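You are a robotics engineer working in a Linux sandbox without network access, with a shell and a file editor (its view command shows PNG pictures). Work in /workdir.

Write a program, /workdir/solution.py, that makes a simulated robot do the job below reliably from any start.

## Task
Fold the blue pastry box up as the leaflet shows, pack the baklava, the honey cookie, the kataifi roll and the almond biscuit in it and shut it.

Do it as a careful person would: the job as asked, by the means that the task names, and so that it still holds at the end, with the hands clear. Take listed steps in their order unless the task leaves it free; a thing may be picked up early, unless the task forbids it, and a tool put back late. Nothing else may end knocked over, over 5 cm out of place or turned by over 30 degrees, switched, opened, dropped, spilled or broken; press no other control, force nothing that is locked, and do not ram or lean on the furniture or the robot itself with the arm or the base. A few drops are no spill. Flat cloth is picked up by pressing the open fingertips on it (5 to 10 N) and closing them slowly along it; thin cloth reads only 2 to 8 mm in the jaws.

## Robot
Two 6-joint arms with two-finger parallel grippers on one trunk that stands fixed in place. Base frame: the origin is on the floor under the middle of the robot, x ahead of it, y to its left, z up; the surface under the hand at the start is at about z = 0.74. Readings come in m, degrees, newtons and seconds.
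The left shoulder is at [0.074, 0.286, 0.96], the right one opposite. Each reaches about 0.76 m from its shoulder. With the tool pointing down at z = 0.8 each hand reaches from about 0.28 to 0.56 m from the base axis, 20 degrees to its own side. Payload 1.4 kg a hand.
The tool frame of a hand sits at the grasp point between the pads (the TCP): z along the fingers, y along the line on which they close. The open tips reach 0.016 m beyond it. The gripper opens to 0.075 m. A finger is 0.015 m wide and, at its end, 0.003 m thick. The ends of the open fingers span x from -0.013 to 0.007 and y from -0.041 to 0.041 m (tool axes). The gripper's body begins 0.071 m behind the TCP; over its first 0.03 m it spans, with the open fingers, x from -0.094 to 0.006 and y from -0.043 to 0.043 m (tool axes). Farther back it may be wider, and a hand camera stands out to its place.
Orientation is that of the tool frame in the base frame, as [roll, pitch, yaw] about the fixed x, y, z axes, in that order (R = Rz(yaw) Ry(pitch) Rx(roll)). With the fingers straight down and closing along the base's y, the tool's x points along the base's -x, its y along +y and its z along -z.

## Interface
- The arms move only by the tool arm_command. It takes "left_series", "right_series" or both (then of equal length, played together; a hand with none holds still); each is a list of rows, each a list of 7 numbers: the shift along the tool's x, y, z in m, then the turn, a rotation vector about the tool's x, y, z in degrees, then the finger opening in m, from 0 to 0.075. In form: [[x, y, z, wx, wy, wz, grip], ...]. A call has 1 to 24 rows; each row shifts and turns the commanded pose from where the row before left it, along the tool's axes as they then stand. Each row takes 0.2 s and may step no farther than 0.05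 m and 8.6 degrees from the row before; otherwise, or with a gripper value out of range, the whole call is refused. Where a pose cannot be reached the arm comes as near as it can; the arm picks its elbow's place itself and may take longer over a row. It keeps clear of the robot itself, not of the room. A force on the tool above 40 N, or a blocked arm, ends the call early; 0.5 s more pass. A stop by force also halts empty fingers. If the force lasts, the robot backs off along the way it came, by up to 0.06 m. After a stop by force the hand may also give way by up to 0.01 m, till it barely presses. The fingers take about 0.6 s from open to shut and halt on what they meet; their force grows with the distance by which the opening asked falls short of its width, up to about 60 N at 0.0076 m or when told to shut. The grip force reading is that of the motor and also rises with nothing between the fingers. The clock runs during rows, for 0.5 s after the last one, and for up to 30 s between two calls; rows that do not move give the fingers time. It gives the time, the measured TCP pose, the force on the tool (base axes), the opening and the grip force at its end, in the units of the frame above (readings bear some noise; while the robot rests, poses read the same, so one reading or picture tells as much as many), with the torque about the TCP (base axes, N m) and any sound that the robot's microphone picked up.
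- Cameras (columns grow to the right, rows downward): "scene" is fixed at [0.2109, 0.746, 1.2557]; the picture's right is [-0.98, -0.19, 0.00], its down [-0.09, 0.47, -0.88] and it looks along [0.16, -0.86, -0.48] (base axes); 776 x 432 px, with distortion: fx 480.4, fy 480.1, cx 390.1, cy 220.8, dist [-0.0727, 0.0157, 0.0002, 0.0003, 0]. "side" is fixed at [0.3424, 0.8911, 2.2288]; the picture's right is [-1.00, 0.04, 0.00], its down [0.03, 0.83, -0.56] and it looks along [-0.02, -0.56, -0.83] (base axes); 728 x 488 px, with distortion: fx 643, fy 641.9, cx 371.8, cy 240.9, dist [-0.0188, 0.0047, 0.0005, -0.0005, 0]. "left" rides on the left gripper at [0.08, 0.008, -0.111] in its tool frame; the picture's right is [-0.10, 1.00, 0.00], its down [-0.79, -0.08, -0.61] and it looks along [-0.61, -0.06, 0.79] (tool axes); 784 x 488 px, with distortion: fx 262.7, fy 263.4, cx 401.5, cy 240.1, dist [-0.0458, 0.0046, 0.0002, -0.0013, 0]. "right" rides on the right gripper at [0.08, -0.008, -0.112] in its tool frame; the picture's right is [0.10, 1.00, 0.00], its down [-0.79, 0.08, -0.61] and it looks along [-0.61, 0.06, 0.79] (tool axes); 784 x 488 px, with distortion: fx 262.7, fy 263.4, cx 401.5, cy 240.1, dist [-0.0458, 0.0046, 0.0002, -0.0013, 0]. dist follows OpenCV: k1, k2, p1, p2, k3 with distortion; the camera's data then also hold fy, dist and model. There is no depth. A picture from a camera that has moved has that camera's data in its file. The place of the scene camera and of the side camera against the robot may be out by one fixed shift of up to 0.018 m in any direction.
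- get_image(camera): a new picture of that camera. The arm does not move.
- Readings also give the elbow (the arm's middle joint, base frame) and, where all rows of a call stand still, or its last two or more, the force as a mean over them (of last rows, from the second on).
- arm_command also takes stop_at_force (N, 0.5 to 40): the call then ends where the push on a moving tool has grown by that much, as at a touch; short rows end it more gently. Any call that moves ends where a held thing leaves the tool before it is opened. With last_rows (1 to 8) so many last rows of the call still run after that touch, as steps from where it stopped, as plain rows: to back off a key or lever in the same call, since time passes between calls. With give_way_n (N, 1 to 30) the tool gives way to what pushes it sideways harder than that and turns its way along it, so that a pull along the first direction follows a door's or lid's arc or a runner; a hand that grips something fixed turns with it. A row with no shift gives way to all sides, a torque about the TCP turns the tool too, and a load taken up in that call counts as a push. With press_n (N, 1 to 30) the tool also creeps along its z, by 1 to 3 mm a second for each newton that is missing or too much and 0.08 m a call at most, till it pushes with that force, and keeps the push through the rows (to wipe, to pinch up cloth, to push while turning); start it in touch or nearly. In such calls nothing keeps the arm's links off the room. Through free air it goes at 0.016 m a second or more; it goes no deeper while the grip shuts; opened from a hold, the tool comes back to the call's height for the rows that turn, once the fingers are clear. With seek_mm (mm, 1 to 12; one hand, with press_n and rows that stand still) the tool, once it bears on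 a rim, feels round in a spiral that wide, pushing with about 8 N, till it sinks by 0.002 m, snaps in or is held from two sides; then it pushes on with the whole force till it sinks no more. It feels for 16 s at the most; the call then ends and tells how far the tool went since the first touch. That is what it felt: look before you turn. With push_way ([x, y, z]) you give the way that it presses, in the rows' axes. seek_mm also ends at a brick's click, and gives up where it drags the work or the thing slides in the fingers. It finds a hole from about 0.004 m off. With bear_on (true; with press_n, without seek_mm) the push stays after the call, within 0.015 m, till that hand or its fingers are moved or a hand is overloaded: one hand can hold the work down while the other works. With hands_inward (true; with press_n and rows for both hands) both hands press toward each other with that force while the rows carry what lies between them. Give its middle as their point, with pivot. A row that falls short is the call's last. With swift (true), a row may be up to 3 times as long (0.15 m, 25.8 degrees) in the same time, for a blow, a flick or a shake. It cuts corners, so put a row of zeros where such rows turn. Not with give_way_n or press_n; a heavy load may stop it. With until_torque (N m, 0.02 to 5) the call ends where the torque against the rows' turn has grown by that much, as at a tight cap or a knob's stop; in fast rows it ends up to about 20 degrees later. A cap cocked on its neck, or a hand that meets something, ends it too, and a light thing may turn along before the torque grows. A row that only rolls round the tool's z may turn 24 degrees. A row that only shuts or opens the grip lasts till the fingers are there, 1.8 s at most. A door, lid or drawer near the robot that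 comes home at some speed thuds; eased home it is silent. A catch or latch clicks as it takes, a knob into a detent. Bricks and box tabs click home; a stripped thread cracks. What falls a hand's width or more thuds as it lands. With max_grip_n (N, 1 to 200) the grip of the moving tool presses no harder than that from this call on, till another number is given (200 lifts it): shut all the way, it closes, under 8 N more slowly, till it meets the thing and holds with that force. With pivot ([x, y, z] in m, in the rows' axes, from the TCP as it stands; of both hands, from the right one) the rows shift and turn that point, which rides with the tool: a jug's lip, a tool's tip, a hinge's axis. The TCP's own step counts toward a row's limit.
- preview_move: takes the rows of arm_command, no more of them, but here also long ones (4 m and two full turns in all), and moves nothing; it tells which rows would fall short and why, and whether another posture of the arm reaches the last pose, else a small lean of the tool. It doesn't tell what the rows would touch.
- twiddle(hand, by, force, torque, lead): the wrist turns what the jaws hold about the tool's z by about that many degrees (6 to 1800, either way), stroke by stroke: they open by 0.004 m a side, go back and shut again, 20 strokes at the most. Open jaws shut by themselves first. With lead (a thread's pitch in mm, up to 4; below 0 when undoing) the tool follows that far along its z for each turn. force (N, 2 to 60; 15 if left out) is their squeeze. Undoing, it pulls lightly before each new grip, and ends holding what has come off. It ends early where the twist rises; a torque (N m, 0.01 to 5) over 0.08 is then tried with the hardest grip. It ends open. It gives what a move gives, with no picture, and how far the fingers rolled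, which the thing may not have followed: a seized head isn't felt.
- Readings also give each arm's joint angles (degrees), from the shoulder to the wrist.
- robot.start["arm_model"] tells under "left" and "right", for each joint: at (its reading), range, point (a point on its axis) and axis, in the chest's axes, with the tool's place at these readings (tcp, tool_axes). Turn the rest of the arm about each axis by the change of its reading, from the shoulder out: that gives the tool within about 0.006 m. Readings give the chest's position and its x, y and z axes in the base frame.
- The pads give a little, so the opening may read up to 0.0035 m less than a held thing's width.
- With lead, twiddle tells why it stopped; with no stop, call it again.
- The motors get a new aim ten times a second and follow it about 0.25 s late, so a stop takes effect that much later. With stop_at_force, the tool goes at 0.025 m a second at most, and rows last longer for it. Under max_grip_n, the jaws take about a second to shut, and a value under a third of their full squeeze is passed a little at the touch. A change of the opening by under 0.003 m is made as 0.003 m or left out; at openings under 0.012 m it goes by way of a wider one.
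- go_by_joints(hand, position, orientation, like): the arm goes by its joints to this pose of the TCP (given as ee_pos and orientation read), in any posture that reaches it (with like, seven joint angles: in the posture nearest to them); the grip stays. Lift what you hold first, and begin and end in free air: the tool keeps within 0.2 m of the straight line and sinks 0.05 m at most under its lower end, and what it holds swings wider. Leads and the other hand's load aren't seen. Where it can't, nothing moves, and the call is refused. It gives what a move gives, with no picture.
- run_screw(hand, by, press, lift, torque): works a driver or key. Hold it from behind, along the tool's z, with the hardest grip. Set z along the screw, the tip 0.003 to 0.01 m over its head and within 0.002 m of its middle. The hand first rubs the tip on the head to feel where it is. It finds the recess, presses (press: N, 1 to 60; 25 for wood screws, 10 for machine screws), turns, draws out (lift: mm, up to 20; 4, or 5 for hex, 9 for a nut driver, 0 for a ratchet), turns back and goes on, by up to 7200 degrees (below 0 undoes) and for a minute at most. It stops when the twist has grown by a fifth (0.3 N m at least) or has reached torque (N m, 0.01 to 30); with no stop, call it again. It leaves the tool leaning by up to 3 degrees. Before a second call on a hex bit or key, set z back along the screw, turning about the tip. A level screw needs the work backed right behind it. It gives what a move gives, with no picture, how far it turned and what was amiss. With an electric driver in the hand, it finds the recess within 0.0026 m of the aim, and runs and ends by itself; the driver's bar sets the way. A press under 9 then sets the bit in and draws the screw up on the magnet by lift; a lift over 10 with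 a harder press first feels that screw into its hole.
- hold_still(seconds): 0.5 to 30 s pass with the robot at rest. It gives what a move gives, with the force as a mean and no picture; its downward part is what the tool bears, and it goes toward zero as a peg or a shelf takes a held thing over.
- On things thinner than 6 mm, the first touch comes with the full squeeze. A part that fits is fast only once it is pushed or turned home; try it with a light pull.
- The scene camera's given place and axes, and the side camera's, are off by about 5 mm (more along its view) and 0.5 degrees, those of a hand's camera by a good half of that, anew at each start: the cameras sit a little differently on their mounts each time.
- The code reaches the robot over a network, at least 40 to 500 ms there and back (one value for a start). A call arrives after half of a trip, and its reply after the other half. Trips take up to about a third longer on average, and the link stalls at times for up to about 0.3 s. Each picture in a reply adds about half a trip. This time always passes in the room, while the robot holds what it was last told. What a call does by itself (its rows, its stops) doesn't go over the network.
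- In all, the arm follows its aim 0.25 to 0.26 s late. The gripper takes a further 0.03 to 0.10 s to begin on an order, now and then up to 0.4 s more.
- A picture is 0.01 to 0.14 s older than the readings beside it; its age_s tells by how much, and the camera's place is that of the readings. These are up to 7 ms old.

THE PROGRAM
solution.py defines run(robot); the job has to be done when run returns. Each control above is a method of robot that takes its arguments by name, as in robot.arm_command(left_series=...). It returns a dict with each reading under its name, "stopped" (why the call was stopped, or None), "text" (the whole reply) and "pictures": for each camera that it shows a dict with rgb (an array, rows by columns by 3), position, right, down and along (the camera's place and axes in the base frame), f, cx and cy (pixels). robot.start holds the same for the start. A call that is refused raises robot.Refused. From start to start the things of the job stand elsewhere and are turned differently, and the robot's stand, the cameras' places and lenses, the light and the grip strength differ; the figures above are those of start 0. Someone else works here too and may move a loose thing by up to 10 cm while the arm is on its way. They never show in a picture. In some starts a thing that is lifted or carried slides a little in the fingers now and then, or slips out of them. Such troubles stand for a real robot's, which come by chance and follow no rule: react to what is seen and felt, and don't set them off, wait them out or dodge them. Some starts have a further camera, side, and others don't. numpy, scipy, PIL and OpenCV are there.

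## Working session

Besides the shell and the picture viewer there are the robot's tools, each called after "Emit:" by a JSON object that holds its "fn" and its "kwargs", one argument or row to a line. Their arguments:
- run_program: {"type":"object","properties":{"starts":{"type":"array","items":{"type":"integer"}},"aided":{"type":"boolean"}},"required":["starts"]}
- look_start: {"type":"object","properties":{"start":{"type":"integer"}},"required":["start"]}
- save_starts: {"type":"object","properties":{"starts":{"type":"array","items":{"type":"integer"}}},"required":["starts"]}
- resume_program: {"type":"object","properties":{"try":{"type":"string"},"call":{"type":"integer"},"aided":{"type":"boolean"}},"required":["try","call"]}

Start 0 reads:
clock: 0.0
left_ee_pos: [0.2713, 0.0406, 0.952]
left_orientation: [-179.9, 0.6, 179.8]
left_contact_force: [0.9, 0.9, -1.3]
left_ft_torque: [0.0, 0.01, 0.0]
left_gripper_width: 0.075
left_gripper_force: 0.1
left_joint angles: [45.7, 20.0, 0.0, 87.3, 72.3, 90.4, 45.5]
left_elbow: [0.137, 0.221, 1.2079]
right_ee_pos: [0.3039, -0.2508, 1.0243]
right_orientation: [179.4, 0.3, -179.9]
right_contact_force: [-0.4, -0.4, -0.2]
right_ft_torque: [-0.01, 0.02, -0.04]
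right_gripper_width: 0.075
right_gripper_force: 0.0
right_joint angles: [9.4, 4.7, 0.0, 89.5, 85.4, 89.5, 9.3]
right_elbow: [0.101, -0.293, 1.223]
chest position: [0.0001, -0.0, 0.96]
chest axes: [[1.0, 0.0, 0.0], [0.0, 1.0, 0.0], [0.0, 0.0, 1.0]]
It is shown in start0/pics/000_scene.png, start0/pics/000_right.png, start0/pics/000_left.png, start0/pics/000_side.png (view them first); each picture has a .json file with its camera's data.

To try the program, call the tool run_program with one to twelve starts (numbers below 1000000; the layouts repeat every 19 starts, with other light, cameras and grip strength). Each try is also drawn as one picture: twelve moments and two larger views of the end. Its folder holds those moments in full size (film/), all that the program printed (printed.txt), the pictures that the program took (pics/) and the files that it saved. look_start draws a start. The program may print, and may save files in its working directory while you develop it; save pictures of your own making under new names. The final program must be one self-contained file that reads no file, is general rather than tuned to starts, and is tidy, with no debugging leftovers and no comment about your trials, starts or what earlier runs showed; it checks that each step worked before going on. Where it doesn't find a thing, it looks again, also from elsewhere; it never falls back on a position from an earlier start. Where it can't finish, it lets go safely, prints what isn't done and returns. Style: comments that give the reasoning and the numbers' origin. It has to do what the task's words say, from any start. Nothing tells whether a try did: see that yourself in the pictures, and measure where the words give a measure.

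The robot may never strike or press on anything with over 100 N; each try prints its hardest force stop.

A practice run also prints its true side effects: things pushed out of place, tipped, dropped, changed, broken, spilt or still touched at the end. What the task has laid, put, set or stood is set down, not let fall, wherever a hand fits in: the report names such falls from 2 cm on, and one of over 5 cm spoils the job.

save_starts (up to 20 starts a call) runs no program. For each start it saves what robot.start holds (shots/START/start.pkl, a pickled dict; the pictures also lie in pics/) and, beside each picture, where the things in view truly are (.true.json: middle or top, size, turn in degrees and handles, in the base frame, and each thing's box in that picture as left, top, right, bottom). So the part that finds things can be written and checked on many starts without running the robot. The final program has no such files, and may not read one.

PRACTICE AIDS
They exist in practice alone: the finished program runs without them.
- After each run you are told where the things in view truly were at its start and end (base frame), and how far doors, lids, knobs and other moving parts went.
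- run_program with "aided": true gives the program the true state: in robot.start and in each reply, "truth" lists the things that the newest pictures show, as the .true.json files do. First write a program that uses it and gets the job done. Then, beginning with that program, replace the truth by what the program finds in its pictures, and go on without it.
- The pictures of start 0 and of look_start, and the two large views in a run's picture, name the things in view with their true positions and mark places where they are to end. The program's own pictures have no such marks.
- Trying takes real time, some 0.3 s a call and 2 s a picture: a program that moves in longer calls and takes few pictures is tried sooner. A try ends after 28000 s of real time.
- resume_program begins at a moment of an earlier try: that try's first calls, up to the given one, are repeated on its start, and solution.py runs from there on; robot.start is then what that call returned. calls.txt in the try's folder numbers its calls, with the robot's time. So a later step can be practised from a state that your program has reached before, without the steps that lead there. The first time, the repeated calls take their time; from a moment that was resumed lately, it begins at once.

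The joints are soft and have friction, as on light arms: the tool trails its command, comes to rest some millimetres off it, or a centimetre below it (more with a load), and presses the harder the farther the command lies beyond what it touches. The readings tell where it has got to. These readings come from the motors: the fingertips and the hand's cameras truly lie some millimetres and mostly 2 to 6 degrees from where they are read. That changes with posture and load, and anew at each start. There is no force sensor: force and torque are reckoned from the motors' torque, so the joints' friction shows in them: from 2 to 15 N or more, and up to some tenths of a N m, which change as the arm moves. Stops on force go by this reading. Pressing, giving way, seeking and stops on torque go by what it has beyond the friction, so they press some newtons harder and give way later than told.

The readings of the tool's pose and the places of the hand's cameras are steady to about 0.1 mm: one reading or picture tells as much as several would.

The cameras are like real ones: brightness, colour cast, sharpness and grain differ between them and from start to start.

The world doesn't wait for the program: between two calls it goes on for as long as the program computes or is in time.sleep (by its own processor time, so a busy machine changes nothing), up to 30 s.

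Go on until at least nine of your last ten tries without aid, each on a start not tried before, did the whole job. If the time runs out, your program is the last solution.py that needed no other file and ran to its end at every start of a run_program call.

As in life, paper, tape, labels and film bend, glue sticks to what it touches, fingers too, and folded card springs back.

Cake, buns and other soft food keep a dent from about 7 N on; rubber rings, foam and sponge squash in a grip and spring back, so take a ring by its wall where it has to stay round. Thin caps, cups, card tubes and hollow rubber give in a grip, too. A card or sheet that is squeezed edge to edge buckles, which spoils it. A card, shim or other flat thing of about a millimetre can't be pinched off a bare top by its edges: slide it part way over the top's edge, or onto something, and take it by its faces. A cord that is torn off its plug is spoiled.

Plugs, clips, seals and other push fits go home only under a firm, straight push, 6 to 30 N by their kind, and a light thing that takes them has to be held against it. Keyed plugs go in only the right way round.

```bash
cd /workdir; ls -laR . | head -60; cat start0/pics/*.json; nproc; python3 -V
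```

```text
.:
total 16
drwxr-xr-x  4 agent agent 4096 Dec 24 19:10 .
drwxr-xr-x 22 root  root  4096 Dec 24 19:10 ..
drwxr-xr-x  2 agent agent 4096 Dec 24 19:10 pics
drwxr-xr-x  3 agent agent 4096 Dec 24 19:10 start0

./pics:
total 8
drwxr-xr-x 2 agent agent 4096 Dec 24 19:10 .
drwxr-xr-x 4 agent agent 4096 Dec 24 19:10 ..

./start0:
total 12
drwxr-xr-x 3 agent agent 4096 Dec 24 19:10 .
drwxr-xr-x 4 agent agent 4096 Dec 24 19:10 ..
drwxr-xr-x 2 agent agent 4096 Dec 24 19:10 pics

./start0/pics:
total 1948
drwxr-xr-x 2 agent agent   4096 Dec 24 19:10 .
drwxr-xr-x 3 agent agent   4096 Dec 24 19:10 ..
-rw-r--r-- 1 agent agent    277 Jan  1  1970 000_left.json
-rw-r--r-- 1 agent agent 522194 Jan  1  1970 000_left.png
-rw-r--r-- 1 agent agent    272 Jan  1  1970 000_right.json
-rw-r--r-- 1 agent agent 497884 Jan  1  1970 000_right.png
-rw-r--r-- 1 agent agent    275 Jan  1  1970 000_scene.json
-rw-r--r-- 1 agent agent 397021 Jan  1  1970 000_scene.png
-rw-r--r-- 1 agent agent    276 Jan  1  1970 000_side.json
-rw-r--r-- 1 agent agent 548737 Jan  1  1970 000_side.png
{"position": [0.1902, 0.0484, 1.0621], "right": [0.1016, 0.9948, -0.0001], "down": [0.78, -0.0796, 0.6206], "along": [0.6174, -0.0631, -0.7841], "f": 262.7, "cx": 401.5, "cy": 240.1, "fy": 263.4, "dist": [-0.0458, 0.0046, 0.0002, -0.0013, 0], "model": "radial", "age_s": 0.043}{"position": [0.2234, -0.2594, 1.1357], "right": [-0.1, 0.9949, 0.01], "down": [0.784, 0.0725, 0.6165], "along": [0.6127, 0.0695, -0.7873], "f": 262.7, "cx": 401.5, "cy": 240.1, "fy": 263.4, "dist": [-0.0458, 0.0046, 0.0002, -0.0013, 0], "model": "radial", "age_s": 0.032}{"position": [0.2109, 0.746, 1.2557], "right": [-0.9822, -0.1879, 0.0], "down": [-0.0903, 0.4719, -0.877], "along": [0.1648, -0.8614, -0.4805], "f": 480.4, "cx": 390.1, "cy":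 220.8, "fy": 480.1, "dist": [-0.0727, 0.0157, 0.0002, 0.0003, 0], "model": "radial", "age_s": 0.027}{"position": [0.3424, 0.8911, 2.2288], "right": [-0.9993, 0.0364, 0.0], "down": [0.0301, 0.8263, -0.5624], "along": [-0.0205, -0.562, -0.8269], "f": 643.0, "cx": 371.8, "cy": 240.9, "fy": 641.9, "dist": [-0.0188, 0.0047, 0.0005, -0.0005, 0], "model": "radial", "age_s": 0.024}2
Python 3.13.15
```

View /workdir/start0/pics/000_scene.png

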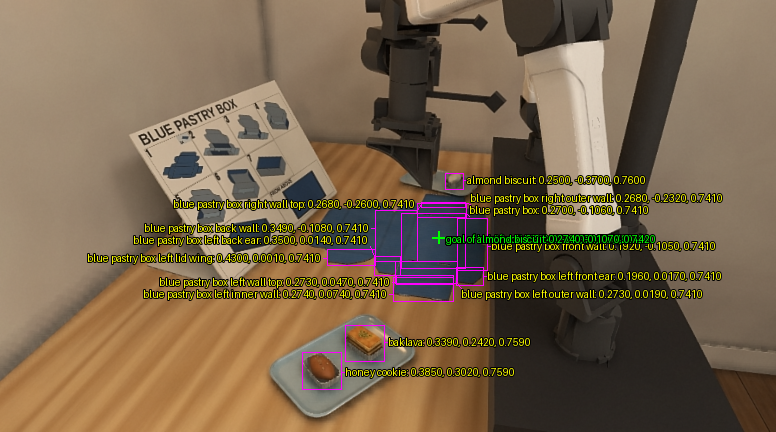

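View /workdir/start0/pics/000_right.png

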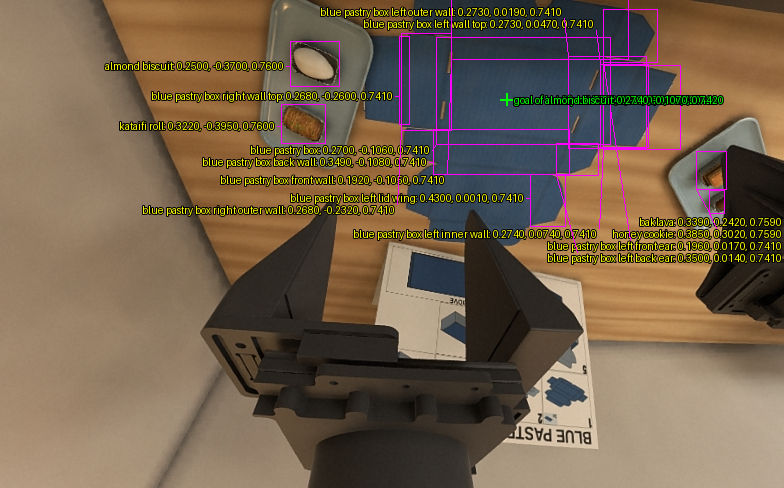

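View /workdir/start0/pics/000_left.png

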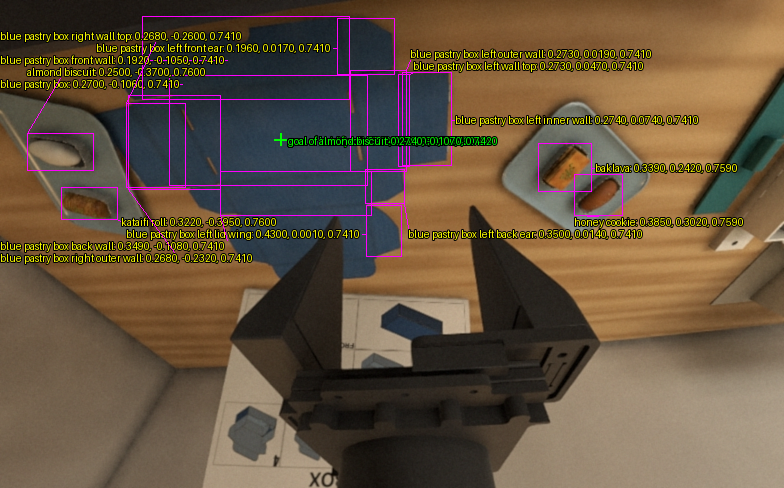

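View /workdir/start0/pics/000_side.png

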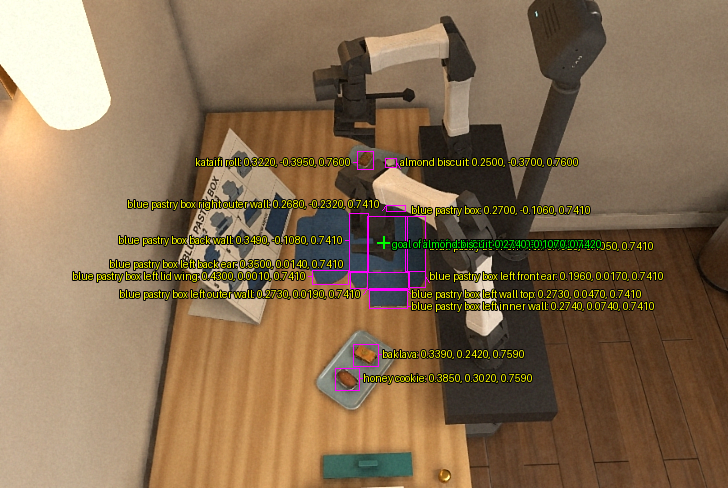

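Emit:
{"fn": "save_starts", "kwargs": {
  "starts": [0,1,2,3,4,5,6,7,8,9,10,11,12,13,14,15,16,17,18]
}}

```text
shots/0: start.pkl, pics/000_scene.true.json, pics/000_right.true.json, pics/000_left.true.json, pics/000_side.true.json
shots/1: start.pkl, pics/000_scene.true.json, pics/000_right.true.json, pics/000_left.true.json, pics/000_side.true.json
shots/2: start.pkl, pics/000_scene.true.json, pics/000_right.true.json, pics/000_left.true.json, pics/000_side.true.json
shots/3: start.pkl, pics/000_scene.true.json, pics/000_right.true.json, pics/000_left.true.json, pics/000_side.true.json
shots/4: start.pkl, pics/000_scene.true.json, pics/000_right.true.json, pics/000_left.true.json, pics/000_side.true.json
shots/5: start.pkl, pics/000_scene.true.json, pics/000_right.true.json, pics/000_left.true.json, pics/000_side.true.json
shots/6: start.pkl, pics/000_scene.true.json, pics/000_right.true.json, pics/000_left.true.json, pics/000_side.true.json
shots/7: start.pkl, pics/000_scene.true.json, pics/000_right.true.json, pics/000_left.true.json, pics/000_side.true.json
shots/8: start.pkl, pics/000_scene.true.json, pics/000_right.true.json, pics/000_left.true.json, pics/000_side.true.json
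shots/9: start.pkl, pics/000_scene.true.json, pics/000_right.true.json, pics/000_left.true.json, pics/000_side.true.json
shots/10: start.pkl, pics/000_scene.true.json, pics/000_right.true.json, pics/000_left.true.json, pics/000_side.true.json
shots/11: start.pkl, pics/000_scene.true.json, pics/000_right.true.json, pics/000_left.true.json, pics/000_side.true.json
shots/12: start.pkl, pics/000_scene.true.json, pics/000_right.true.json, pics/000_left.true.json, pics/000_side.true.json
shots/13: start.pkl, pics/000_scene.true.json, pics/000_right.true.json, pics/000_left.true.json, pics/000_side.true.json
shots/14: start.pkl, pics/000_scene.true.json, pics/000_right.true.json, pics/000_left.true.json, pics/000_side.true.json
shots/15: start.pkl, pics/000_scene.true.json, pics/000_right.true.json, pics/000_left.true.json, pics/000_side.true.json
shots/16: start.pkl, pics/000_scene.true.json, pics/000_right.true.json, pics/000_left.true.json, pics/000_side.true.json
shots/17: start.pkl, pics/000_scene.true.json, pics/000_right.true.json, pics/000_left.true.json, pics/000_side.true.json
shots/18: start.pkl, pics/000_scene.true.json, pics/000_right.true.json, pics/000_left.true.json, pics/000_side.true.json
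```

```bash
cd /workdir; ls shots/0 shots/0/pics; for c in scene right left side; do cat shots/0/pics/000_$c.true.json; echo; done; python3 -c "
import pickle
s=pickle.load(open('shots/0/start.pkl','rb'))
for k,v in s.items():
    if k=='pictures':
        for c,p in v.items(): print(c,{a:(b if a!='rgb' else b.shape) for a,b in p.items()})
    else: print(k,v)
"; pip list 2>/dev/null
```

```text
shots/0:
pics
start.pkl

shots/0/pics:
000_left.json
000_left.png
000_left.true.json
000_right.json
000_right.png
000_right.true.json
000_scene.json
000_scene.png
000_scene.true.json
000_side.json
000_side.png
000_side.true.json
{"time_s": 0.0, "things": [{"name": "blue pastry box", "centre": [0.27, -0.106, 0.741], "size": [0.201, 0.107, 0.002], "yaw": -91.0, "tilt": 0, "foot_top_z": [0.74, 0.742], "box": [401, 213, 465, 268]}, {"name": "baklava", "centre": [0.339, 0.242, 0.759], "size": [0.054, 0.032, 0.028], "yaw": -33.0, "tilt": 0, "foot_top_z": [0.745, 0.773], "box": [345, 325, 384, 361]}, {"name": "blue pastry box inside", "top": [0.274, -0.107, 0.742], "size": [0.162, 0.081], "yaw": -91.0}, {"name": "honey cookie", "centre": [0.385, 0.302, 0.759], "size": [0.054, 0.032, 0.028], "yaw": -40.0, "tilt": 0, "foot_top_z": [0.745, 0.773], "box": [302, 352, 341, 389]}, {"name": "kataifi roll", "centre": [0.322, -0.395, 0.76], "size": [0.054, 0.032, 0.028], "yaw": 66.0, "tilt": 1, "foot_top_z": [0.746, 0.774]}, {"name": "almond biscuit", "centre": [0.25, -0.37, 0.76], "size": [0.054, 0.032, 0.028], "yaw": 73.0, "tilt": 1, "foot_top_z": [0.746, 0.775], "box": [445, 173, 463, 189]}, {"name": "blue pastry box left wall top", "centre": [0.273, 0.047, 0.741], "moves": "turns", "axis": [1.0, -0.02, 0.0], "pivot": [0.273, 0.044, 0.741], "now": -0.0, "shut_open": [90.0, 0.0], "box": [396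, 275, 453, 284]}, {"name": "blue pastry box left outer wall", "centre": [0.273, 0.019, 0.741], "moves": "turns", "axis": [1.0, -0.02, 0.0], "pivot": [0.272, -0.006, 0.741], "now": -0.0, "shut_open": [90.0, 0.0], "box": [395, 261, 457, 283]}, {"name": "blue pastry box left inner wall", "centre": [0.274, 0.074, 0.741], "handles": [[0.274, 0.09, 0.741]], "moves": "turns", "axis": [1.0, -0.02, 0.0], "pivot": [0.273, 0.049, 0.741], "now": -0.0, "shut_open": [90.0, 0.0], "box": [393, 277, 453, 301]}, {"name": "blue pastry box left front ear", "centre": [0.196, 0.017, 0.741], "handles": [[0.2, 0.035, 0.741]], "moves": "turns", "axis": [1.0, -0.02, 0.0], "pivot": [0.193, -0.007, 0.741], "now": 0.0, "shut_open": [90.0, 0.0], "box": [456, 267, 483, 285]}, {"name": "blue pastry box left back ear", "centre": [0.35, 0.014, 0.741], "handles": [[0.346, 0.032, 0.741]], "moves": "turns", "axis": [1.0, -0.02, 0.0], "pivot": [0.351, -0.01, 0.741], "now": -0.0, "shut_open": [90.0, 0.0], "box": [374, 256, 400, 275]}, {"name": "blue pastry box left lid wing", "centre": [0.43, 0.001, 0.741], "handles": [[0.442, 0.017, 0.741]], "moves": "turns", "axis": [1.0, -0.02, 0.0], "pivot": [0.427, -0.017, 0.741], "now": -0.0, "shut_open": [90.0, 0.0], "box": [327, 249, 375, 265]}, {"name": "blue pastry box front wall", "centre": [0.192, -0.105, 0.741], "moves": "turns", "axis": [0.02, 1.0, 0.0], "pivot": [0.217, -0.105, 0.741], "now": 0.0, "shut_open": [90.0, 0.0], "box": [457, 218, 487, 270]}, {"name": "blue pastry box back wall", "centre": [0.349, -0.108, 0.741], "moves": "turns", "axis": [-0.02, -1.0, 0.0], "pivot": [0.324, -0.107, 0.741], "now": -0.0, "shut_open": [90.0, 0.0], "box": [375, 210, 417, 261]}, {"name": "blue pastry box right wall top", "centre": [0.268, -0.26, 0.741], "moves": "turns",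 "axis": [-1.0, 0.02, 0.0], "pivot": [0.268, -0.257, 0.741], "now": -0.0, "shut_open": [90.0, 0.0], "box": [421, 202, 465, 207]}, {"name": "blue pastry box right outer wall", "centre": [0.268, -0.232, 0.741], "moves": "turns", "axis": [-1.0, 0.02, 0.0], "pivot": [0.269, -0.207, 0.741], "now": -0.0, "shut_open": [90.0, 0.0], "box": [417, 203, 466, 217]}]}
{"time_s": 0.0, "things": [{"name": "blue pastry box", "centre": [0.27, -0.106, 0.741], "size": [0.201, 0.107, 0.002], "yaw": -91.0, "tilt": 0, "foot_top_z": [0.74, 0.742], "box": [436, 37, 610, 144]}, {"name": "baklava", "centre": [0.339, 0.242, 0.759], "size": [0.054, 0.032, 0.028], "yaw": -33.0, "tilt": 0, "foot_top_z": [0.745, 0.773], "box": [696, 151, 726, 189]}, {"name": "blue pastry box inside", "top": [0.274, -0.107, 0.742], "size": [0.162, 0.081], "yaw": -91.0}, {"name": "honey cookie", "centre": [0.385, 0.302, 0.759], "size": [0.054, 0.032, 0.028], "yaw": -40.0, "tilt": 0, "foot_top_z": [0.745, 0.773], "box": [709, 190, 724, 213]}, {"name": "kataifi roll", "centre": [0.322, -0.395, 0.76], "size": [0.054, 0.032, 0.028], "yaw": 66.0, "tilt": 1, "foot_top_z": [0.746, 0.774], "box": [281, 104, 325, 143]}, {"name": "almond biscuit", "centre": [0.25, -0.37, 0.76], "size": [0.054, 0.032, 0.028], "yaw": 73.0, "tilt": 1, "foot_top_z": [0.746, 0.775], "box": [290, 41, 339, 86]}, {"name": "blue pastry box left wall top", "centre": [0.273, 0.047, 0.741], "moves": "turns", "axis": [1.0, -0.02, 0.0], "pivot": [0.273, 0.044, 0.741], "now": -0.0, "shut_open": [90.0, 0.0], "box": [600, 64, 648, 147]}, {"name": "blue pastry box left outer wall", "centre": [0.273, 0.019, 0.741], "moves": "turns", "axis": [1.0, -0.02, 0.0], "pivot": [0.272, -0.006, 0.741], "now": -0.0, "shut_open": [90.0, 0.0], "box": [568, 56, 646, 148]}, {"name":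 "blue pastry box left inner wall", "centre": [0.274, 0.074, 0.741], "handles": [[0.274, 0.09, 0.741]], "moves": "turns", "axis": [1.0, -0.02, 0.0], "pivot": [0.273, 0.049, 0.741], "now": -0.0, "shut_open": [90.0, 0.0], "box": [603, 65, 680, 149]}, {"name": "blue pastry box left front ear", "centre": [0.196, 0.017, 0.741], "handles": [[0.2, 0.035, 0.741]], "moves": "turns", "axis": [1.0, -0.02, 0.0], "pivot": [0.193, -0.007, 0.741], "now": 0.0, "shut_open": [90.0, 0.0], "box": [603, 9, 657, 62]}, {"name": "blue pastry box left back ear", "centre": [0.35, 0.014, 0.741], "handles": [[0.346, 0.032, 0.741]], "moves": "turns", "axis": [1.0, -0.02, 0.0], "pivot": [0.351, -0.01, 0.741], "now": -0.0, "shut_open": [90.0, 0.0], "box": [556, 143, 598, 175]}, {"name": "blue pastry box left lid wing", "centre": [0.43, 0.001, 0.741], "handles": [[0.442, 0.017, 0.741]], "moves": "turns", "axis": [1.0, -0.02, 0.0], "pivot": [0.427, -0.017, 0.741], "now": -0.0, "shut_open": [90.0, 0.0], "box": [530, 174, 565, 226]}, {"name": "blue pastry box front wall", "centre": [0.192, -0.105, 0.741], "moves": "turns", "axis": [0.02, 1.0, 0.0], "pivot": [0.217, -0.105, 0.741], "now": 0.0, "shut_open": [90.0, 0.0], "box": [451, -15, 628, 59]}, {"name": "blue pastry box back wall", "centre": [0.349, -0.108, 0.741], "moves": "turns", "axis": [-0.02, -1.0, 0.0], "pivot": [0.324, -0.107, 0.741], "now": -0.0, "shut_open": [90.0, 0.0], "box": [433, 129, 569, 174]}, {"name": "blue pastry box right wall top", "centre": [0.268, -0.26, 0.741], "moves": "turns", "axis": [-1.0, 0.02, 0.0], "pivot": [0.268, -0.257, 0.741], "now": -0.0, "shut_open": [90.0, 0.0], "box": [399, 36, 409, 124]}, {"name": "blue pastry box right outer wall", "centre": [0.268, -0.232, 0.741], "moves": "turns", "axis": [-1.0, 0.02, 0.0], "pivot":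 [0.269, -0.207, 0.741], "now": -0.0, "shut_open": [90.0, 0.0], "box": [401, 33, 451, 130]}]}
{"time_s": 0.0, "things": [{"name": "blue pastry box", "centre": [0.27, -0.106, 0.741], "size": [0.201, 0.107, 0.002], "yaw": -91.0, "tilt": 0, "foot_top_z": [0.74, 0.742], "box": [169, 75, 367, 185]}, {"name": "baklava", "centre": [0.339, 0.242, 0.759], "size": [0.054, 0.032, 0.028], "yaw": -33.0, "tilt": 0, "foot_top_z": [0.745, 0.773], "box": [538, 143, 591, 191]}, {"name": "blue pastry box inside", "top": [0.274, -0.107, 0.742], "size": [0.162, 0.081], "yaw": -91.0}, {"name": "honey cookie", "centre": [0.385, 0.302, 0.759], "size": [0.054, 0.032, 0.028], "yaw": -40.0, "tilt": 0, "foot_top_z": [0.745, 0.773], "box": [574, 174, 622, 215]}, {"name": "kataifi roll", "centre": [0.322, -0.395, 0.76], "size": [0.054, 0.032, 0.028], "yaw": 66.0, "tilt": 1, "foot_top_z": [0.746, 0.774], "box": [61, 187, 117, 219]}, {"name": "almond biscuit", "centre": [0.25, -0.37, 0.76], "size": [0.054, 0.032, 0.028], "yaw": 73.0, "tilt": 1, "foot_top_z": [0.746, 0.775], "box": [27, 133, 93, 170]}, {"name": "blue pastry box left wall top", "centre": [0.273, 0.047, 0.741], "moves": "turns", "axis": [1.0, -0.02, 0.0], "pivot": [0.273, 0.044, 0.741], "now": -0.0, "shut_open": [90.0, 0.0], "box": [398, 74, 409, 166]}, {"name": "blue pastry box left outer wall", "centre": [0.273, 0.019, 0.741], "moves": "turns", "axis": [1.0, -0.02, 0.0], "pivot": [0.272, -0.006, 0.741], "now": -0.0, "shut_open": [90.0, 0.0], "box": [350, 70, 406, 171]}, {"name": "blue pastry box left inner wall", "centre": [0.274, 0.074, 0.741], "handles": [[0.274, 0.09, 0.741]], "moves": "turns", "axis": [1.0, -0.02, 0.0], "pivot": [0.273, 0.049, 0.741], "now": -0.0, "shut_open": [90.0, 0.0], "box": [402, 72, 451, 165]}, {"name": "blue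 pastry box left front ear", "centre": [0.196, 0.017, 0.741], "handles": [[0.2, 0.035, 0.741]], "moves": "turns", "axis": [1.0, -0.02, 0.0], "pivot": [0.193, -0.007, 0.741], "now": 0.0, "shut_open": [90.0, 0.0], "box": [337, 18, 394, 74]}, {"name": "blue pastry box left back ear", "centre": [0.35, 0.014, 0.741], "handles": [[0.346, 0.032, 0.741]], "moves": "turns", "axis": [1.0, -0.02, 0.0], "pivot": [0.351, -0.01, 0.741], "now": -0.0, "shut_open": [90.0, 0.0], "box": [365, 169, 404, 203]}, {"name": "blue pastry box left lid wing", "centre": [0.43, 0.001, 0.741], "handles": [[0.442, 0.017, 0.741]], "moves": "turns", "axis": [1.0, -0.02, 0.0], "pivot": [0.427, -0.017, 0.741], "now": -0.0, "shut_open": [90.0, 0.0], "box": [366, 205, 401, 256]}, {"name": "blue pastry box front wall", "centre": [0.192, -0.105, 0.741], "moves": "turns", "axis": [0.02, 1.0, 0.0], "pivot": [0.217, -0.105, 0.741], "now": 0.0, "shut_open": [90.0, 0.0], "box": [142, 16, 349, 99]}, {"name": "blue pastry box back wall", "centre": [0.349, -0.108, 0.741], "moves": "turns", "axis": [-0.02, -1.0, 0.0], "pivot": [0.324, -0.107, 0.741], "now": -0.0, "shut_open": [90.0, 0.0], "box": [220, 171, 371, 215]}, {"name": "blue pastry box right wall top", "centre": [0.268, -0.26, 0.741], "moves": "turns", "axis": [-1.0, 0.02, 0.0], "pivot": [0.268, -0.257, 0.741], "now": -0.0, "shut_open": [90.0, 0.0], "box": [126, 103, 185, 187]}, {"name": "blue pastry box right outer wall", "centre": [0.268, -0.232, 0.741], "moves": "turns", "axis": [-1.0, 0.02, 0.0], "pivot": [0.269, -0.207, 0.741], "now": -0.0, "shut_open": [90.0, 0.0], "box": [128, 95, 220, 189]}]}
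{"time_s": 0.0, "things": [{"name": "blue pastry box", "centre": [0.27, -0.106, 0.741], "size": [0.201, 0.107, 0.002], "yaw": -91.0, "tilt": 0, "foot_top_z": [0.74, 0.742], "box": [367, 216, 407, 272]}, {"name": "baklava", "centre": [0.339, 0.242, 0.759], "size": [0.054, 0.032, 0.028], "yaw": -33.0, "tilt": 0, "foot_top_z": [0.745, 0.773], "box": [353, 344, 378, 366]}, {"name": "blue pastry box inside", "top": [0.274, -0.107, 0.742], "size": [0.162, 0.081], "yaw": -91.0}, {"name": "honey cookie", "centre": [0.385, 0.302, 0.759], "size": [0.054, 0.032, 0.028], "yaw": -40.0, "tilt": 0, "foot_top_z": [0.745, 0.773], "box": [335, 368, 359, 390]}, {"name": "kataifi roll", "centre": [0.322, -0.395, 0.76], "size": [0.054, 0.032, 0.028], "yaw": 66.0, "tilt": 1, "foot_top_z": [0.746, 0.774], "box": [357, 151, 373, 169]}, {"name": "almond biscuit", "centre": [0.25, -0.37, 0.76], "size": [0.054, 0.032, 0.028], "yaw": 73.0, "tilt": 1, "foot_top_z": [0.746, 0.775], "box": [385, 158, 396, 167]}, {"name": "blue pastry box left wall top", "centre": [0.273, 0.047, 0.741], "moves": "turns", "axis": [1.0, -0.02, 0.0], "pivot": [0.273, 0.044, 0.741], "now": -0.0, "shut_open": [90.0, 0.0], "box": [369, 288, 407, 290]}, {"name": "blue pastry box left outer wall", "centre": [0.273, 0.019, 0.741], "moves": "turns", "axis": [1.0, -0.02, 0.0], "pivot": [0.272, -0.006, 0.741], "now": -0.0, "shut_open": [90.0, 0.0], "box": [367, 272, 409, 289]}, {"name": "blue pastry box left inner wall", "centre": [0.274, 0.074, 0.741], "handles": [[0.274, 0.09, 0.741]], "moves": "turns", "axis": [1.0, -0.02, 0.0], "pivot": [0.273, 0.049, 0.741], "now": -0.0, "shut_open": [90.0, 0.0], "box": [369, 289, 407, 308]}, {"name": "blue pastry box left front ear", "centre": [0.196, 0.017, 0.741], "handles": [[0.2, 0.035,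 0.741]], "moves": "turns", "axis": [1.0, -0.02, 0.0], "pivot": [0.193, -0.007, 0.741], "now": 0.0, "shut_open": [90.0, 0.0], "box": [408, 271, 425, 287]}, {"name": "blue pastry box left back ear", "centre": [0.35, 0.014, 0.741], "handles": [[0.346, 0.032, 0.741]], "moves": "turns", "axis": [1.0, -0.02, 0.0], "pivot": [0.351, -0.01, 0.741], "now": -0.0, "shut_open": [90.0, 0.0], "box": [350, 271, 367, 288]}, {"name": "blue pastry box left lid wing", "centre": [0.43, 0.001, 0.741], "handles": [[0.442, 0.017, 0.741]], "moves": "turns", "axis": [1.0, -0.02, 0.0], "pivot": [0.427, -0.017, 0.741], "now": -0.0, "shut_open": [90.0, 0.0], "box": [312, 270, 348, 284]}, {"name": "blue pastry box front wall", "centre": [0.192, -0.105, 0.741], "moves": "turns", "axis": [0.02, 1.0, 0.0], "pivot": [0.217, -0.105, 0.741], "now": 0.0, "shut_open": [90.0, 0.0], "box": [405, 216, 425, 271]}, {"name": "blue pastry box back wall", "centre": [0.349, -0.108, 0.741], "moves": "turns", "axis": [-0.02, -1.0, 0.0], "pivot": [0.324, -0.107, 0.741], "now": -0.0, "shut_open": [90.0, 0.0], "box": [349, 213, 368, 272]}, {"name": "blue pastry box right wall top", "centre": [0.268, -0.26, 0.741], "moves": "turns", "axis": [-1.0, 0.02, 0.0], "pivot": [0.268, -0.257, 0.741], "now": -0.0, "shut_open": [90.0, 0.0]}, {"name": "blue pastry box right outer wall", "centre": [0.268, -0.232, 0.741], "moves": "turns", "axis": [-1.0, 0.02, 0.0], "pivot": [0.269, -0.207, 0.741], "now": -0.0, "shut_open": [90.0, 0.0], "box": [386, 205, 405, 211]}]}
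stopped None
text clock: 0.0
left_ee_pos: [0.2713, 0.0406, 0.952]
left_orientation: [-179.9, 0.6, 179.8]
left_contact_force: [0.9, 0.9, -1.3]
left_ft_torque: [0.0, 0.01, 0.0]
left_gripper_width: 0.075
left_gripper_force: 0.1
left_joint angles: [45.7, 20.0, 0.0, 87.3, 72.3, 90.4, 45.5]
left_elbow: [0.137, 0.221, 1.2079]
right_ee_pos: [0.3039, -0.2508, 1.0243]
right_orientation: [179.4, 0.3, -179.9]
right_contact_force: [-0.4, -0.4, -0.2]
right_ft_torque: [-0.01, 0.02, -0.04]
right_gripper_width: 0.075
right_gripper_force: 0.0
right_joint angles: [9.4, 4.7, 0.0, 89.5, 85.4, 89.5, 9.3]
right_elbow: [0.101, -0.293, 1.223]
chest position: [0.0001, -0.0, 0.96]
chest axes: [[1.0, 0.0, 0.0], [0.0, 1.0, 0.0], [0.0, 0.0, 1.0]]
clock 0.0
left_ee_pos [0.2713, 0.0406, 0.952]
left_orientation [-179.9, 0.6, 179.8]
left_contact_force [0.9, 0.9, -1.3]
left_ft_torque [0.0, 0.01, 0.0]
left_gripper_width 0.075
left_gripper_force 0.1
left_joint angles [45.7, 20.0, 0.0, 87.3, 72.3, 90.4, 45.5]
left_elbow [0.137, 0.221, 1.2079]
right_ee_pos [0.3039, -0.2508, 1.0243]
right_orientation [179.4, 0.3, -179.9]
right_contact_force [-0.4, -0.4, -0.2]
right_ft_torque [-0.01, 0.02, -0.04]
right_gripper_width 0.075
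right_gripper_force 0.0
right_joint angles [9.4, 4.7, 0.0, 89.5, 85.4, 89.5, 9.3]
right_elbow [0.101, -0.293, 1.223]
chest position [0.0001, -0.0, 0.96]
chest axes [[1.0, 0.0, 0.0], [0.0, 1.0, 0.0], [0.0, 0.0, 1.0]]
scene {'position': array([0.2109, 0.746 , 1.2557]), 'right': array([-0.9822, -0.1879,  0.    ]), 'down': array([-0.0903,  0.4719, -0.877 ]), 'along': array([ 0.1648, -0.8614, -0.4805]), 'f': 480.4, 'cx': 390.1, 'cy': 220.8, 'fy': 480.1, 'dist': array([-0.0727,  0.0157,  0.0002,  0.0003,  0.    ]), 'model': 'radial', 'age_s': 0.027, 'rgb': (432, 776, 3)}
right {'position': array([ 0.2234, -0.2594,  1.1357]), 'right': array([-0.1   ,  0.9949,  0.01  ]), 'down': array([0.784 , 0.0725, 0.6165]), 'along': array([ 0.6127,  0.0695, -0.7873]), 'f': 262.7, 'cx': 401.5, 'cy': 240.1, 'fy': 263.4, 'dist': array([-0.0458,  0.0046,  0.0002, -0.0013,  0.    ]), 'model': 'radial', 'age_s': 0.032, 'rgb': (488, 784, 3)}
left {'position': array([0.1902, 0.0484, 1.0621]), 'right': array([ 1.016e-01,  9.948e-01, -1.000e-04]), 'down': array([ 0.78  , -0.0796,  0.6206]), 'along': array([ 0.6174, -0.0631, -0.7841]), 'f': 262.7, 'cx': 401.5, 'cy': 240.1, 'fy': 263.4, 'dist': array([-0.0458,  0.0046,  0.0002, -0.0013,  0.    ]), 'model': 'radial', 'age_s': 0.043, 'rgb': (488, 784, 3)}
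side {'position': array([0.3424, 0.8911, 2.2288]), 'right': array([-0.9993,  0.0364,  0.    ]), 'down': array([ 0.0301,  0.8263, -0.5624]), 'along': array([-0.0205, -0.562 , -0.8269]), 'f': 643.0, 'cx': 371.8, 'cy': 240.9, 'fy': 641.9, 'dist': array([-0.0188,  0.0047,  0.0005, -0.0005,  0.    ]), 'model': 'radial', 'age_s': 0.024, 'rgb': (488, 728, 3)}
arm_model {'left': {'at': [45.66, 19.99, 0.0, 87.27, 72.26, 90.39, 45.46], 'range': [[-148.0, 173.0], [-88.0, 118.0], [0.0, 0.0], [2.0, 175.0], [-88.0, 88.0], [2.0, 178.0], [-118.0, 118.0]], 'point': [[0.06, 0.3, -0.0409], [0.074, 0.2857, 0.0], [0.074, 0.2857, 0.0], [0.137, 0.2211, 0.2481], [0.313, 0.0411, 0.2327], [0.341, 0.0124, 0.159], [0.3138, 0.0406, 0.1234]], 'axis': [[0.0, 0.0, -1.0], [0.7153, 0.6989, 0.0], [0.0, 0.0, 0.0], [0.7153, 0.6989, 0.0], [0.7153, 0.6989, 0.0], [0.6988, -0.7152, 0.0084], [-0.0107, 0.0012, 0.9999]], 'slides': [False, False, False, False, False, False, False], 'tcp': [0.2712, 0.0406, -0.008], 'tool_axes': [[-0.9999, 0.0035, -0.0107], [0.0035, 1.0, -0.0012], [0.0107, -0.0012, -0.9999]]}, 'right': {'at': [9.41, 4.73, 0.0, 89.5, 85.4, 89.47, 9.27], 'range': [[-148.0, 173.0], [-88.0, 118.0], [0.0, 0.0], [2.0, 175.0], [-88.0, 88.0], [2.0, 178.0], [-118.0, 118.0]], 'point': [[0.06, -0.3, -0.0409], [0.0797, -0.2967, 0.0], [0.0797, -0.2967, 0.0], [0.1012, -0.2931, 0.2631], [0.3466, -0.2525, 0.3049], [0.386, -0.246, 0.2311], [0.3473, -0.2521, 0.1956]], 'axis': [[0.0, 0.0, 1.0], [-0.1635, 0.9866, 0.0], [0.0, 0.0, 0.0], [-0.1635, 0.9866, 0.0], [-0.1635, 0.9866, 0.0], [-0.9865, -0.1635, -0.0064], [0.0048, 0.0102, -0.9999]], 'slides': [False, False, False, False, False, False, False], 'tcp': [0.3039, -0.2508, 0.0644], 'tool_axes': [[-1.0, -0.0024, -0.0048], [-0.0025, 0.9999, 0.0102], [0.0048, 0.0102, -0.9999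]]}}
```

```bash
cd /workdir; mkdir -p v; cat > util_view.py <<'E'
import cv2, numpy as np, pickle, sys
def crop(path,x0,y0,x1,y1,s,out):
    im=cv2.imread(path)[y0:y1,x0:x1]
    cv2.imwrite(out,cv2.resize(im,None,fx=s,fy=s,interpolation=cv2.INTER_CUBIC))
if __name__=='__main__':
    a=sys.argv
    crop(a[1],*map(int,a[2:6]),float(a[6]),a[7])
E
python3 util_view.py shots/0/pics/000_scene.png 110 70 350 290 5 v/a.png
python3 - <<'E'
import json,pickle,numpy as np
for s in range(19):
    st=pickle.load(open(f'/workdir/shots/{s}/start.pkl','rb'))
    t=json.load(open(f'/workdir/shots/{s}/pics/000_scene.true.json'))['things']
    print(s, list(st['pictures']), st['chest position'], st['left_ee_pos'], st['right_ee_pos'], np.round(st['pictures']['scene']['position'],2))
    for x in t:
        if 'size' in x and 'centre' in x: print('    ',x['name'],x['centre'],x['size'],x['yaw'])
E
```

```text
0 ['scene', 'right', 'left', 'side'] [0.0001, -0.0, 0.96] [0.2713, 0.0406, 0.952] [0.3039, -0.2508, 1.0243] [0.21 0.75 1.26]
     blue pastry box [0.27, -0.106, 0.741] [0.201, 0.107, 0.002] -91.0
     baklava [0.339, 0.242, 0.759] [0.054, 0.032, 0.028] -33.0
     honey cookie [0.385, 0.302, 0.759] [0.054, 0.032, 0.028] -40.0
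     kataifi roll [0.322, -0.395, 0.76] [0.054, 0.032, 0.028] 66.0
     almond biscuit [0.25, -0.37, 0.76] [0.054, 0.032, 0.028] 73.0
1 ['scene', 'right', 'left', 'side'] [-0.0, 0.0001, 0.96] [0.3169, 0.2853, 0.9515] [0.3057, -0.38, 0.9505] [0.69 0.91 1.18]
     blue pastry box [0.255, 0.116, 0.741] [0.201, 0.107, 0.002] -116.0
     baklava [0.353, 0.498, 0.759] [0.054, 0.032, 0.028] 115.0
     honey cookie [0.282, 0.47, 0.759] [0.054, 0.032, 0.028] 108.0
     kataifi roll [0.235, -0.262, 0.759] [0.054, 0.032, 0.028] -152.0
     almond biscuit [0.276, -0.326, 0.759] [0.054, 0.032, 0.028] -145.0
     oblong sweet dish [0.256, -0.294, 0.745] [0.125, 0.19, 0.01] -147.0
     oblong sweet dish [0.317, 0.484, 0.745] [0.125, 0.19, 0.01] 111.0
2 ['scene', 'right', 'left', 'side'] [0.0, 0.0001, 0.9601] [0.311, 0.1224, 0.9523] [0.266, -0.4585, 0.9925] [-0.01  1.13  1.31]
     blue pastry box [0.499, 0.07, 0.741] [0.201, 0.107, 0.002] 61.0
     baklava [0.477, 0.363, 0.759] [0.054, 0.032, 0.028] 100.0
     honey cookie [0.401, 0.355, 0.759] [0.054, 0.032, 0.028] 93.0
     kataifi roll [0.619, -0.4, 0.759] [0.054, 0.032, 0.028] 131.0
     almond biscuit [0.566, -0.455, 0.759] [0.054, 0.032, 0.028] 138.0
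3 ['scene', 'right', 'left', 'side'] [0.0001, -0.0, 0.9599] [0.2639, 0.4631, 1.0002] [0.3494, -0.1825, 0.951] [-0.    1.18  1.11]
     blue pastry box [0.409, 0.01, 0.741] [0.201, 0.107, 0.002] -125.0
     baklava [0.655, 0.378, 0.759] [0.054, 0.032, 0.028] 178.0
     honey cookie [0.647, 0.303, 0.759] [0.054, 0.032, 0.028] 171.0
     kataifi roll [0.51, -0.361, 0.759] [0.054, 0.032, 0.028] 81.0
     almond biscuit [0.434, -0.355, 0.759] [0.054, 0.032, 0.028] 88.0
     brass thumb nut [0.32, 0.535, 0.752] [0.027, 0.027, 0.024] -90.0
     brass thumb nut [0.32, 0.6, 0.752] [0.027, 0.027, 0.024] -90.0
4 ['scene', 'right', 'left', 'side'] [-0.0001, -0.0, 0.9599] [0.3538, 0.1744, 0.9518] [0.251, -0.1005, 1.0087] [ 0.02 -0.02  1.47]
     blue pastry box [0.271, 0.035, 0.741] [0.201, 0.107, 0.002] -62.0
     baklava [0.423, 0.322, 0.759] [0.054, 0.032, 0.028] 22.0
     honey cookie [0.4, 0.395, 0.759] [0.054, 0.032, 0.028] 15.0
     kataifi roll [0.283, -0.375, 0.759] [0.054, 0.032, 0.028] -153.0
     almond biscuit [0.323, -0.439, 0.759] [0.054, 0.032, 0.028] -146.0
     oblong sweet dish [0.411, 0.358, 0.745] [0.125, 0.19, 0.01] 18.0
5 ['scene', 'right', 'left', 'side'] [0.0, -0.0001, 0.9602] [0.3567, 0.1704, 0.9515] [0.2988, -0.1467, 1.013] [0.19 0.85 1.06]
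     blue pastry box [0.398, -0.065, 0.741] [0.201, 0.107, 0.002] -73.0
     baklava [0.565, 0.388, 0.759] [0.054, 0.032, 0.028] -102.0
     honey cookie [0.638, 0.367, 0.759] [0.054, 0.032, 0.028] -109.0
     kataifi roll [0.514, -0.342, 0.759] [0.054, 0.032, 0.028] 120.0
     almond biscuit [0.452, -0.386, 0.759] [0.054, 0.032, 0.028] 127.0
6 ['scene', 'right', 'left', 'side'] [0.0, 0.0001, 0.96] [0.3492, 0.2458, 0.9528] [0.2944, -0.4112, 0.9747] [0.58 1.26 1.13]
     blue pastry box [0.348, 0.141, 0.741] [0.201, 0.107, 0.002] 113.0
     baklava [0.407, 0.396, 0.759] [0.054, 0.032, 0.028] 42.0
     honey cookie [0.36, 0.456, 0.759] [0.054, 0.032, 0.028] 35.0
     kataifi roll [0.497, -0.289, 0.759] [0.054, 0.032, 0.028] 119.0
     almond biscuit [0.434, -0.332, 0.759] [0.054, 0.032, 0.028] 126.0
     oblong sweet dish [0.383, 0.426, 0.745] [0.125, 0.19, 0.01] 38.0
7 ['scene', 'right', 'left', 'side'] [-0.0, 0.0001, 0.9599] [0.2583, 0.0825, 0.9867] [0.2983, -0.1475, 1.0055] [0.63 0.81 1.07]
     blue pastry box [0.431, -0.013, 0.741] [0.201, 0.107, 0.002] 109.0
     baklava [0.446, 0.33, 0.759] [0.054, 0.032, 0.028] -154.0
     honey cookie [0.474, 0.259, 0.759] [0.054, 0.032, 0.028] -161.0
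     kataifi roll [0.516, -0.463, 0.759] [0.054, 0.032, 0.028] 64.0
     almond biscuit [0.445, -0.435, 0.759] [0.054, 0.032, 0.028] 71.0
8 ['scene', 'right', 'left', 'side'] [-0.0002, -0.0001, 0.96] [0.3391, 0.2578, 0.9939] [0.3632, -0.468, 0.9508] [0.67 0.82 1.16]
     blue pastry box [0.28, 0.101, 0.741] [0.201, 0.107, 0.002] -80.0
     baklava [0.497, 0.416, 0.759] [0.054, 0.032, 0.028] 136.0
     honey cookie [0.44, 0.365, 0.759] [0.054, 0.032, 0.028] 129.0
     kataifi roll [0.445, -0.247, 0.759] [0.054, 0.032, 0.028] 176.0
     almond biscuit [0.446, -0.323, 0.759] [0.054, 0.032, 0.028] -177.0
     oblong sweet dish [0.446, -0.285, 0.745] [0.125, 0.19, 0.01] -179.0
     oblong sweet dish [0.469, 0.39, 0.745] [0.125, 0.19, 0.01] 132.0
9 ['scene', 'right', 'left', 'side'] [-0.0, 0.0, 0.9599] [0.314, 0.1111, 0.9519] [0.3133, -0.1114, 0.9523] [0.08 0.78 1.27]
     blue pastry box [0.332, 0.025, 0.741] [0.201, 0.107, 0.002] -109.0
     baklava [0.379, 0.373, 0.759] [0.054, 0.032, 0.028] -178.0
     honey cookie [0.376, 0.297, 0.759] [0.054, 0.032, 0.028] 175.0
     kataifi roll [0.429, -0.354, 0.759] [0.054, 0.032, 0.028] 114.0
     almond biscuit [0.363, -0.39, 0.759] [0.054, 0.032, 0.028] 121.0
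10 ['scene', 'right', 'left', 'side'] [-0.0001, 0.0, 0.96] [0.259, 0.0828, 0.9878] [0.3619, -0.1581, 0.9519] [0.04 0.76 1.24]
     blue pastry box [0.402, -0.079, 0.741] [0.201, 0.107, 0.002] -103.0
     baklava [0.374, 0.339, 0.759] [0.054, 0.032, 0.028] -45.0
     honey cookie [0.432, 0.388, 0.759] [0.054, 0.032, 0.028] -52.0
     kataifi roll [0.513, -0.35, 0.759] [0.054, 0.032, 0.028] -148.0
     almond biscuit [0.559, -0.411, 0.759] [0.054, 0.032, 0.028] -141.0
11 ['scene', 'right', 'left', 'side'] [0.0001, 0.0, 0.9599] [0.3305, 0.2163, 0.9942] [0.2623, -0.0706, 0.9977] [ 0.03 -0.    1.47]
     blue pastry box [0.373, 0.066, 0.741] [0.201, 0.107, 0.002] 63.0
     baklava [0.43, 0.388, 0.759] [0.054, 0.032, 0.028] -67.0
     honey cookie [0.502, 0.413, 0.759] [0.054, 0.032, 0.028] -74.0
     kataifi roll [0.336, -0.371, 0.759] [0.054, 0.032, 0.028] -126.0
     almond biscuit [0.401, -0.41, 0.759] [0.054, 0.032, 0.028] -119.0
12 ['scene', 'right', 'left', 'side'] [-0.0, 0.0, 0.96] [0.2628, 0.0702, 1.0152] [0.2853, -0.1719, 1.0182] [0.82 1.08 1.12]
     blue pastry box [0.355, -0.088, 0.741] [0.201, 0.107, 0.002] 73.0
     baklava [0.412, 0.285, 0.759] [0.054, 0.032, 0.028] -98.0
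     honey cookie [0.486, 0.27, 0.759] [0.054, 0.032, 0.028] -105.0
     kataifi roll [0.513, -0.38, 0.759] [0.054, 0.032, 0.028] -133.0
     almond biscuit [0.572, -0.427, 0.759] [0.054, 0.032, 0.028] -126.0
13 ['scene', 'right', 'left', 'side'] [0.0001, -0.0001, 0.96] [0.3068, 0.1356, 0.952] [0.354, -0.1726, 0.9527] [0.09 1.24 1.2 ]
     blue pastry box [0.529, -0.063, 0.741] [0.201, 0.107, 0.002] 99.0
     baklava [0.492, 0.413, 0.759] [0.054, 0.032, 0.028] -150.0
     honey cookie [0.525, 0.345, 0.759] [0.054, 0.032, 0.028] -157.0
     kataifi roll [0.299, -0.358, 0.759] [0.054, 0.032, 0.028] -106.0
     almond biscuit [0.374, -0.373, 0.759] [0.054, 0.032, 0.028] -99.0
     oblong sweet dish [0.336, -0.366, 0.745] [0.125, 0.19, 0.01] -101.0
14 ['scene', 'right', 'left', 'side'] [-0.0001, -0.0, 0.96] [0.3229, 0.083, 0.9528] [0.3202, -0.2295, 0.9511] [0.24 0.71 1.19]
     blue pastry box [0.413, -0.104, 0.741] [0.201, 0.107, 0.002] -69.0
     baklava [0.424, 0.279, 0.759] [0.054, 0.032, 0.028] -76.0
     honey cookie [0.499, 0.293, 0.759] [0.054, 0.032, 0.028] -83.0
     kataifi roll [0.409, -0.474, 0.759] [0.054, 0.032, 0.028] -52.0
     almond biscuit [0.465, -0.422, 0.759] [0.054, 0.032, 0.028] -45.0
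15 ['scene', 'right', 'left', 'side'] [-0.0001, -0.0, 0.96] [0.2856, 0.1722, 0.9889] [0.3234, -0.0795, 0.9521] [0.28 0.9  1.2 ]
     blue pastry box [0.432, 0.101, 0.741] [0.201, 0.107, 0.002] -78.0
     baklava [0.458, 0.452, 0.759] [0.054, 0.032, 0.028] 138.0
     honey cookie [0.403, 0.399, 0.759] [0.054, 0.032, 0.028] 131.0
     kataifi roll [0.512, -0.27, 0.759] [0.054, 0.032, 0.028] -85.0
     almond biscuit [0.587, -0.256, 0.759] [0.054, 0.032, 0.028] -78.0
16 ['scene', 'right', 'left', 'side'] [0.0, -0.0, 0.96] [0.3281, 0.5212, 0.9513] [0.3143, -0.1095, 0.9518] [0.08 1.61 1.4 ]
     blue pastry box [0.383, 0.016, 0.741] [0.201, 0.107, 0.002] -63.0
     baklava [0.624, 0.358, 0.759] [0.054, 0.032, 0.028] -174.0
     honey cookie [0.626, 0.283, 0.759] [0.054, 0.032, 0.028] 179.0
     kataifi roll [0.491, -0.395, 0.759] [0.054, 0.032, 0.028] -9.0
     almond biscuit [0.496, -0.319, 0.759] [0.054, 0.032, 0.028] -2.0
     brass thumb nut [0.32, 0.585, 0.752] [0.027, 0.027, 0.024] -90.0
     brass thumb nut [0.32, 0.65, 0.752] [0.027, 0.027, 0.024] -90.0
     hopper lid [0.49, 0.555, 0.754] [0.2, 0.052, 0.028] 0.0
     white batter hopper [0.515, 0.64, 0.768] [0.31, 0.052, 0.056] 0.0
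17 ['scene', 'right', 'left', 'side'] [-0.0, 0.0, 0.9601] [0.3151, 0.1077, 0.9517] [0.3026, -0.5537, 0.9529] [0.11 0.71 1.07]
     blue pastry box [0.398, -0.048, 0.741] [0.201, 0.107, 0.002] -125.0
     baklava [0.639, 0.276, 0.759] [0.054, 0.032, 0.028] 122.0
     honey cookie [0.571, 0.241, 0.759] [0.054, 0.032, 0.028] 115.0
     kataifi roll [0.498, -0.395, 0.759] [0.054, 0.032, 0.028] -65.0
     almond biscuit [0.564, -0.357, 0.759] [0.054, 0.032, 0.028] -58.0
     oblong sweet dish [0.531, -0.376, 0.745] [0.125, 0.19, 0.01] -60.0
18 ['scene', 'right', 'left', 'side'] [0.0003, 0.0001, 0.96] [0.2538, 0.0959, 0.9966] [0.3066, -0.1298, 0.9919] [-0.08  0.65  1.15]
     blue pastry box [0.408, -0.043, 0.741] [0.201, 0.107, 0.002] -97.0
     baklava [0.404, 0.317, 0.759] [0.054, 0.032, 0.028] -5.0
     honey cookie [0.416, 0.392, 0.759] [0.054, 0.032, 0.028] -12.0
     kataifi roll [0.54, -0.393, 0.759] [0.054, 0.032, 0.028] -2.0
     almond biscuit [0.536, -0.318, 0.759] [0.054, 0.032, 0.028] 5.0
```

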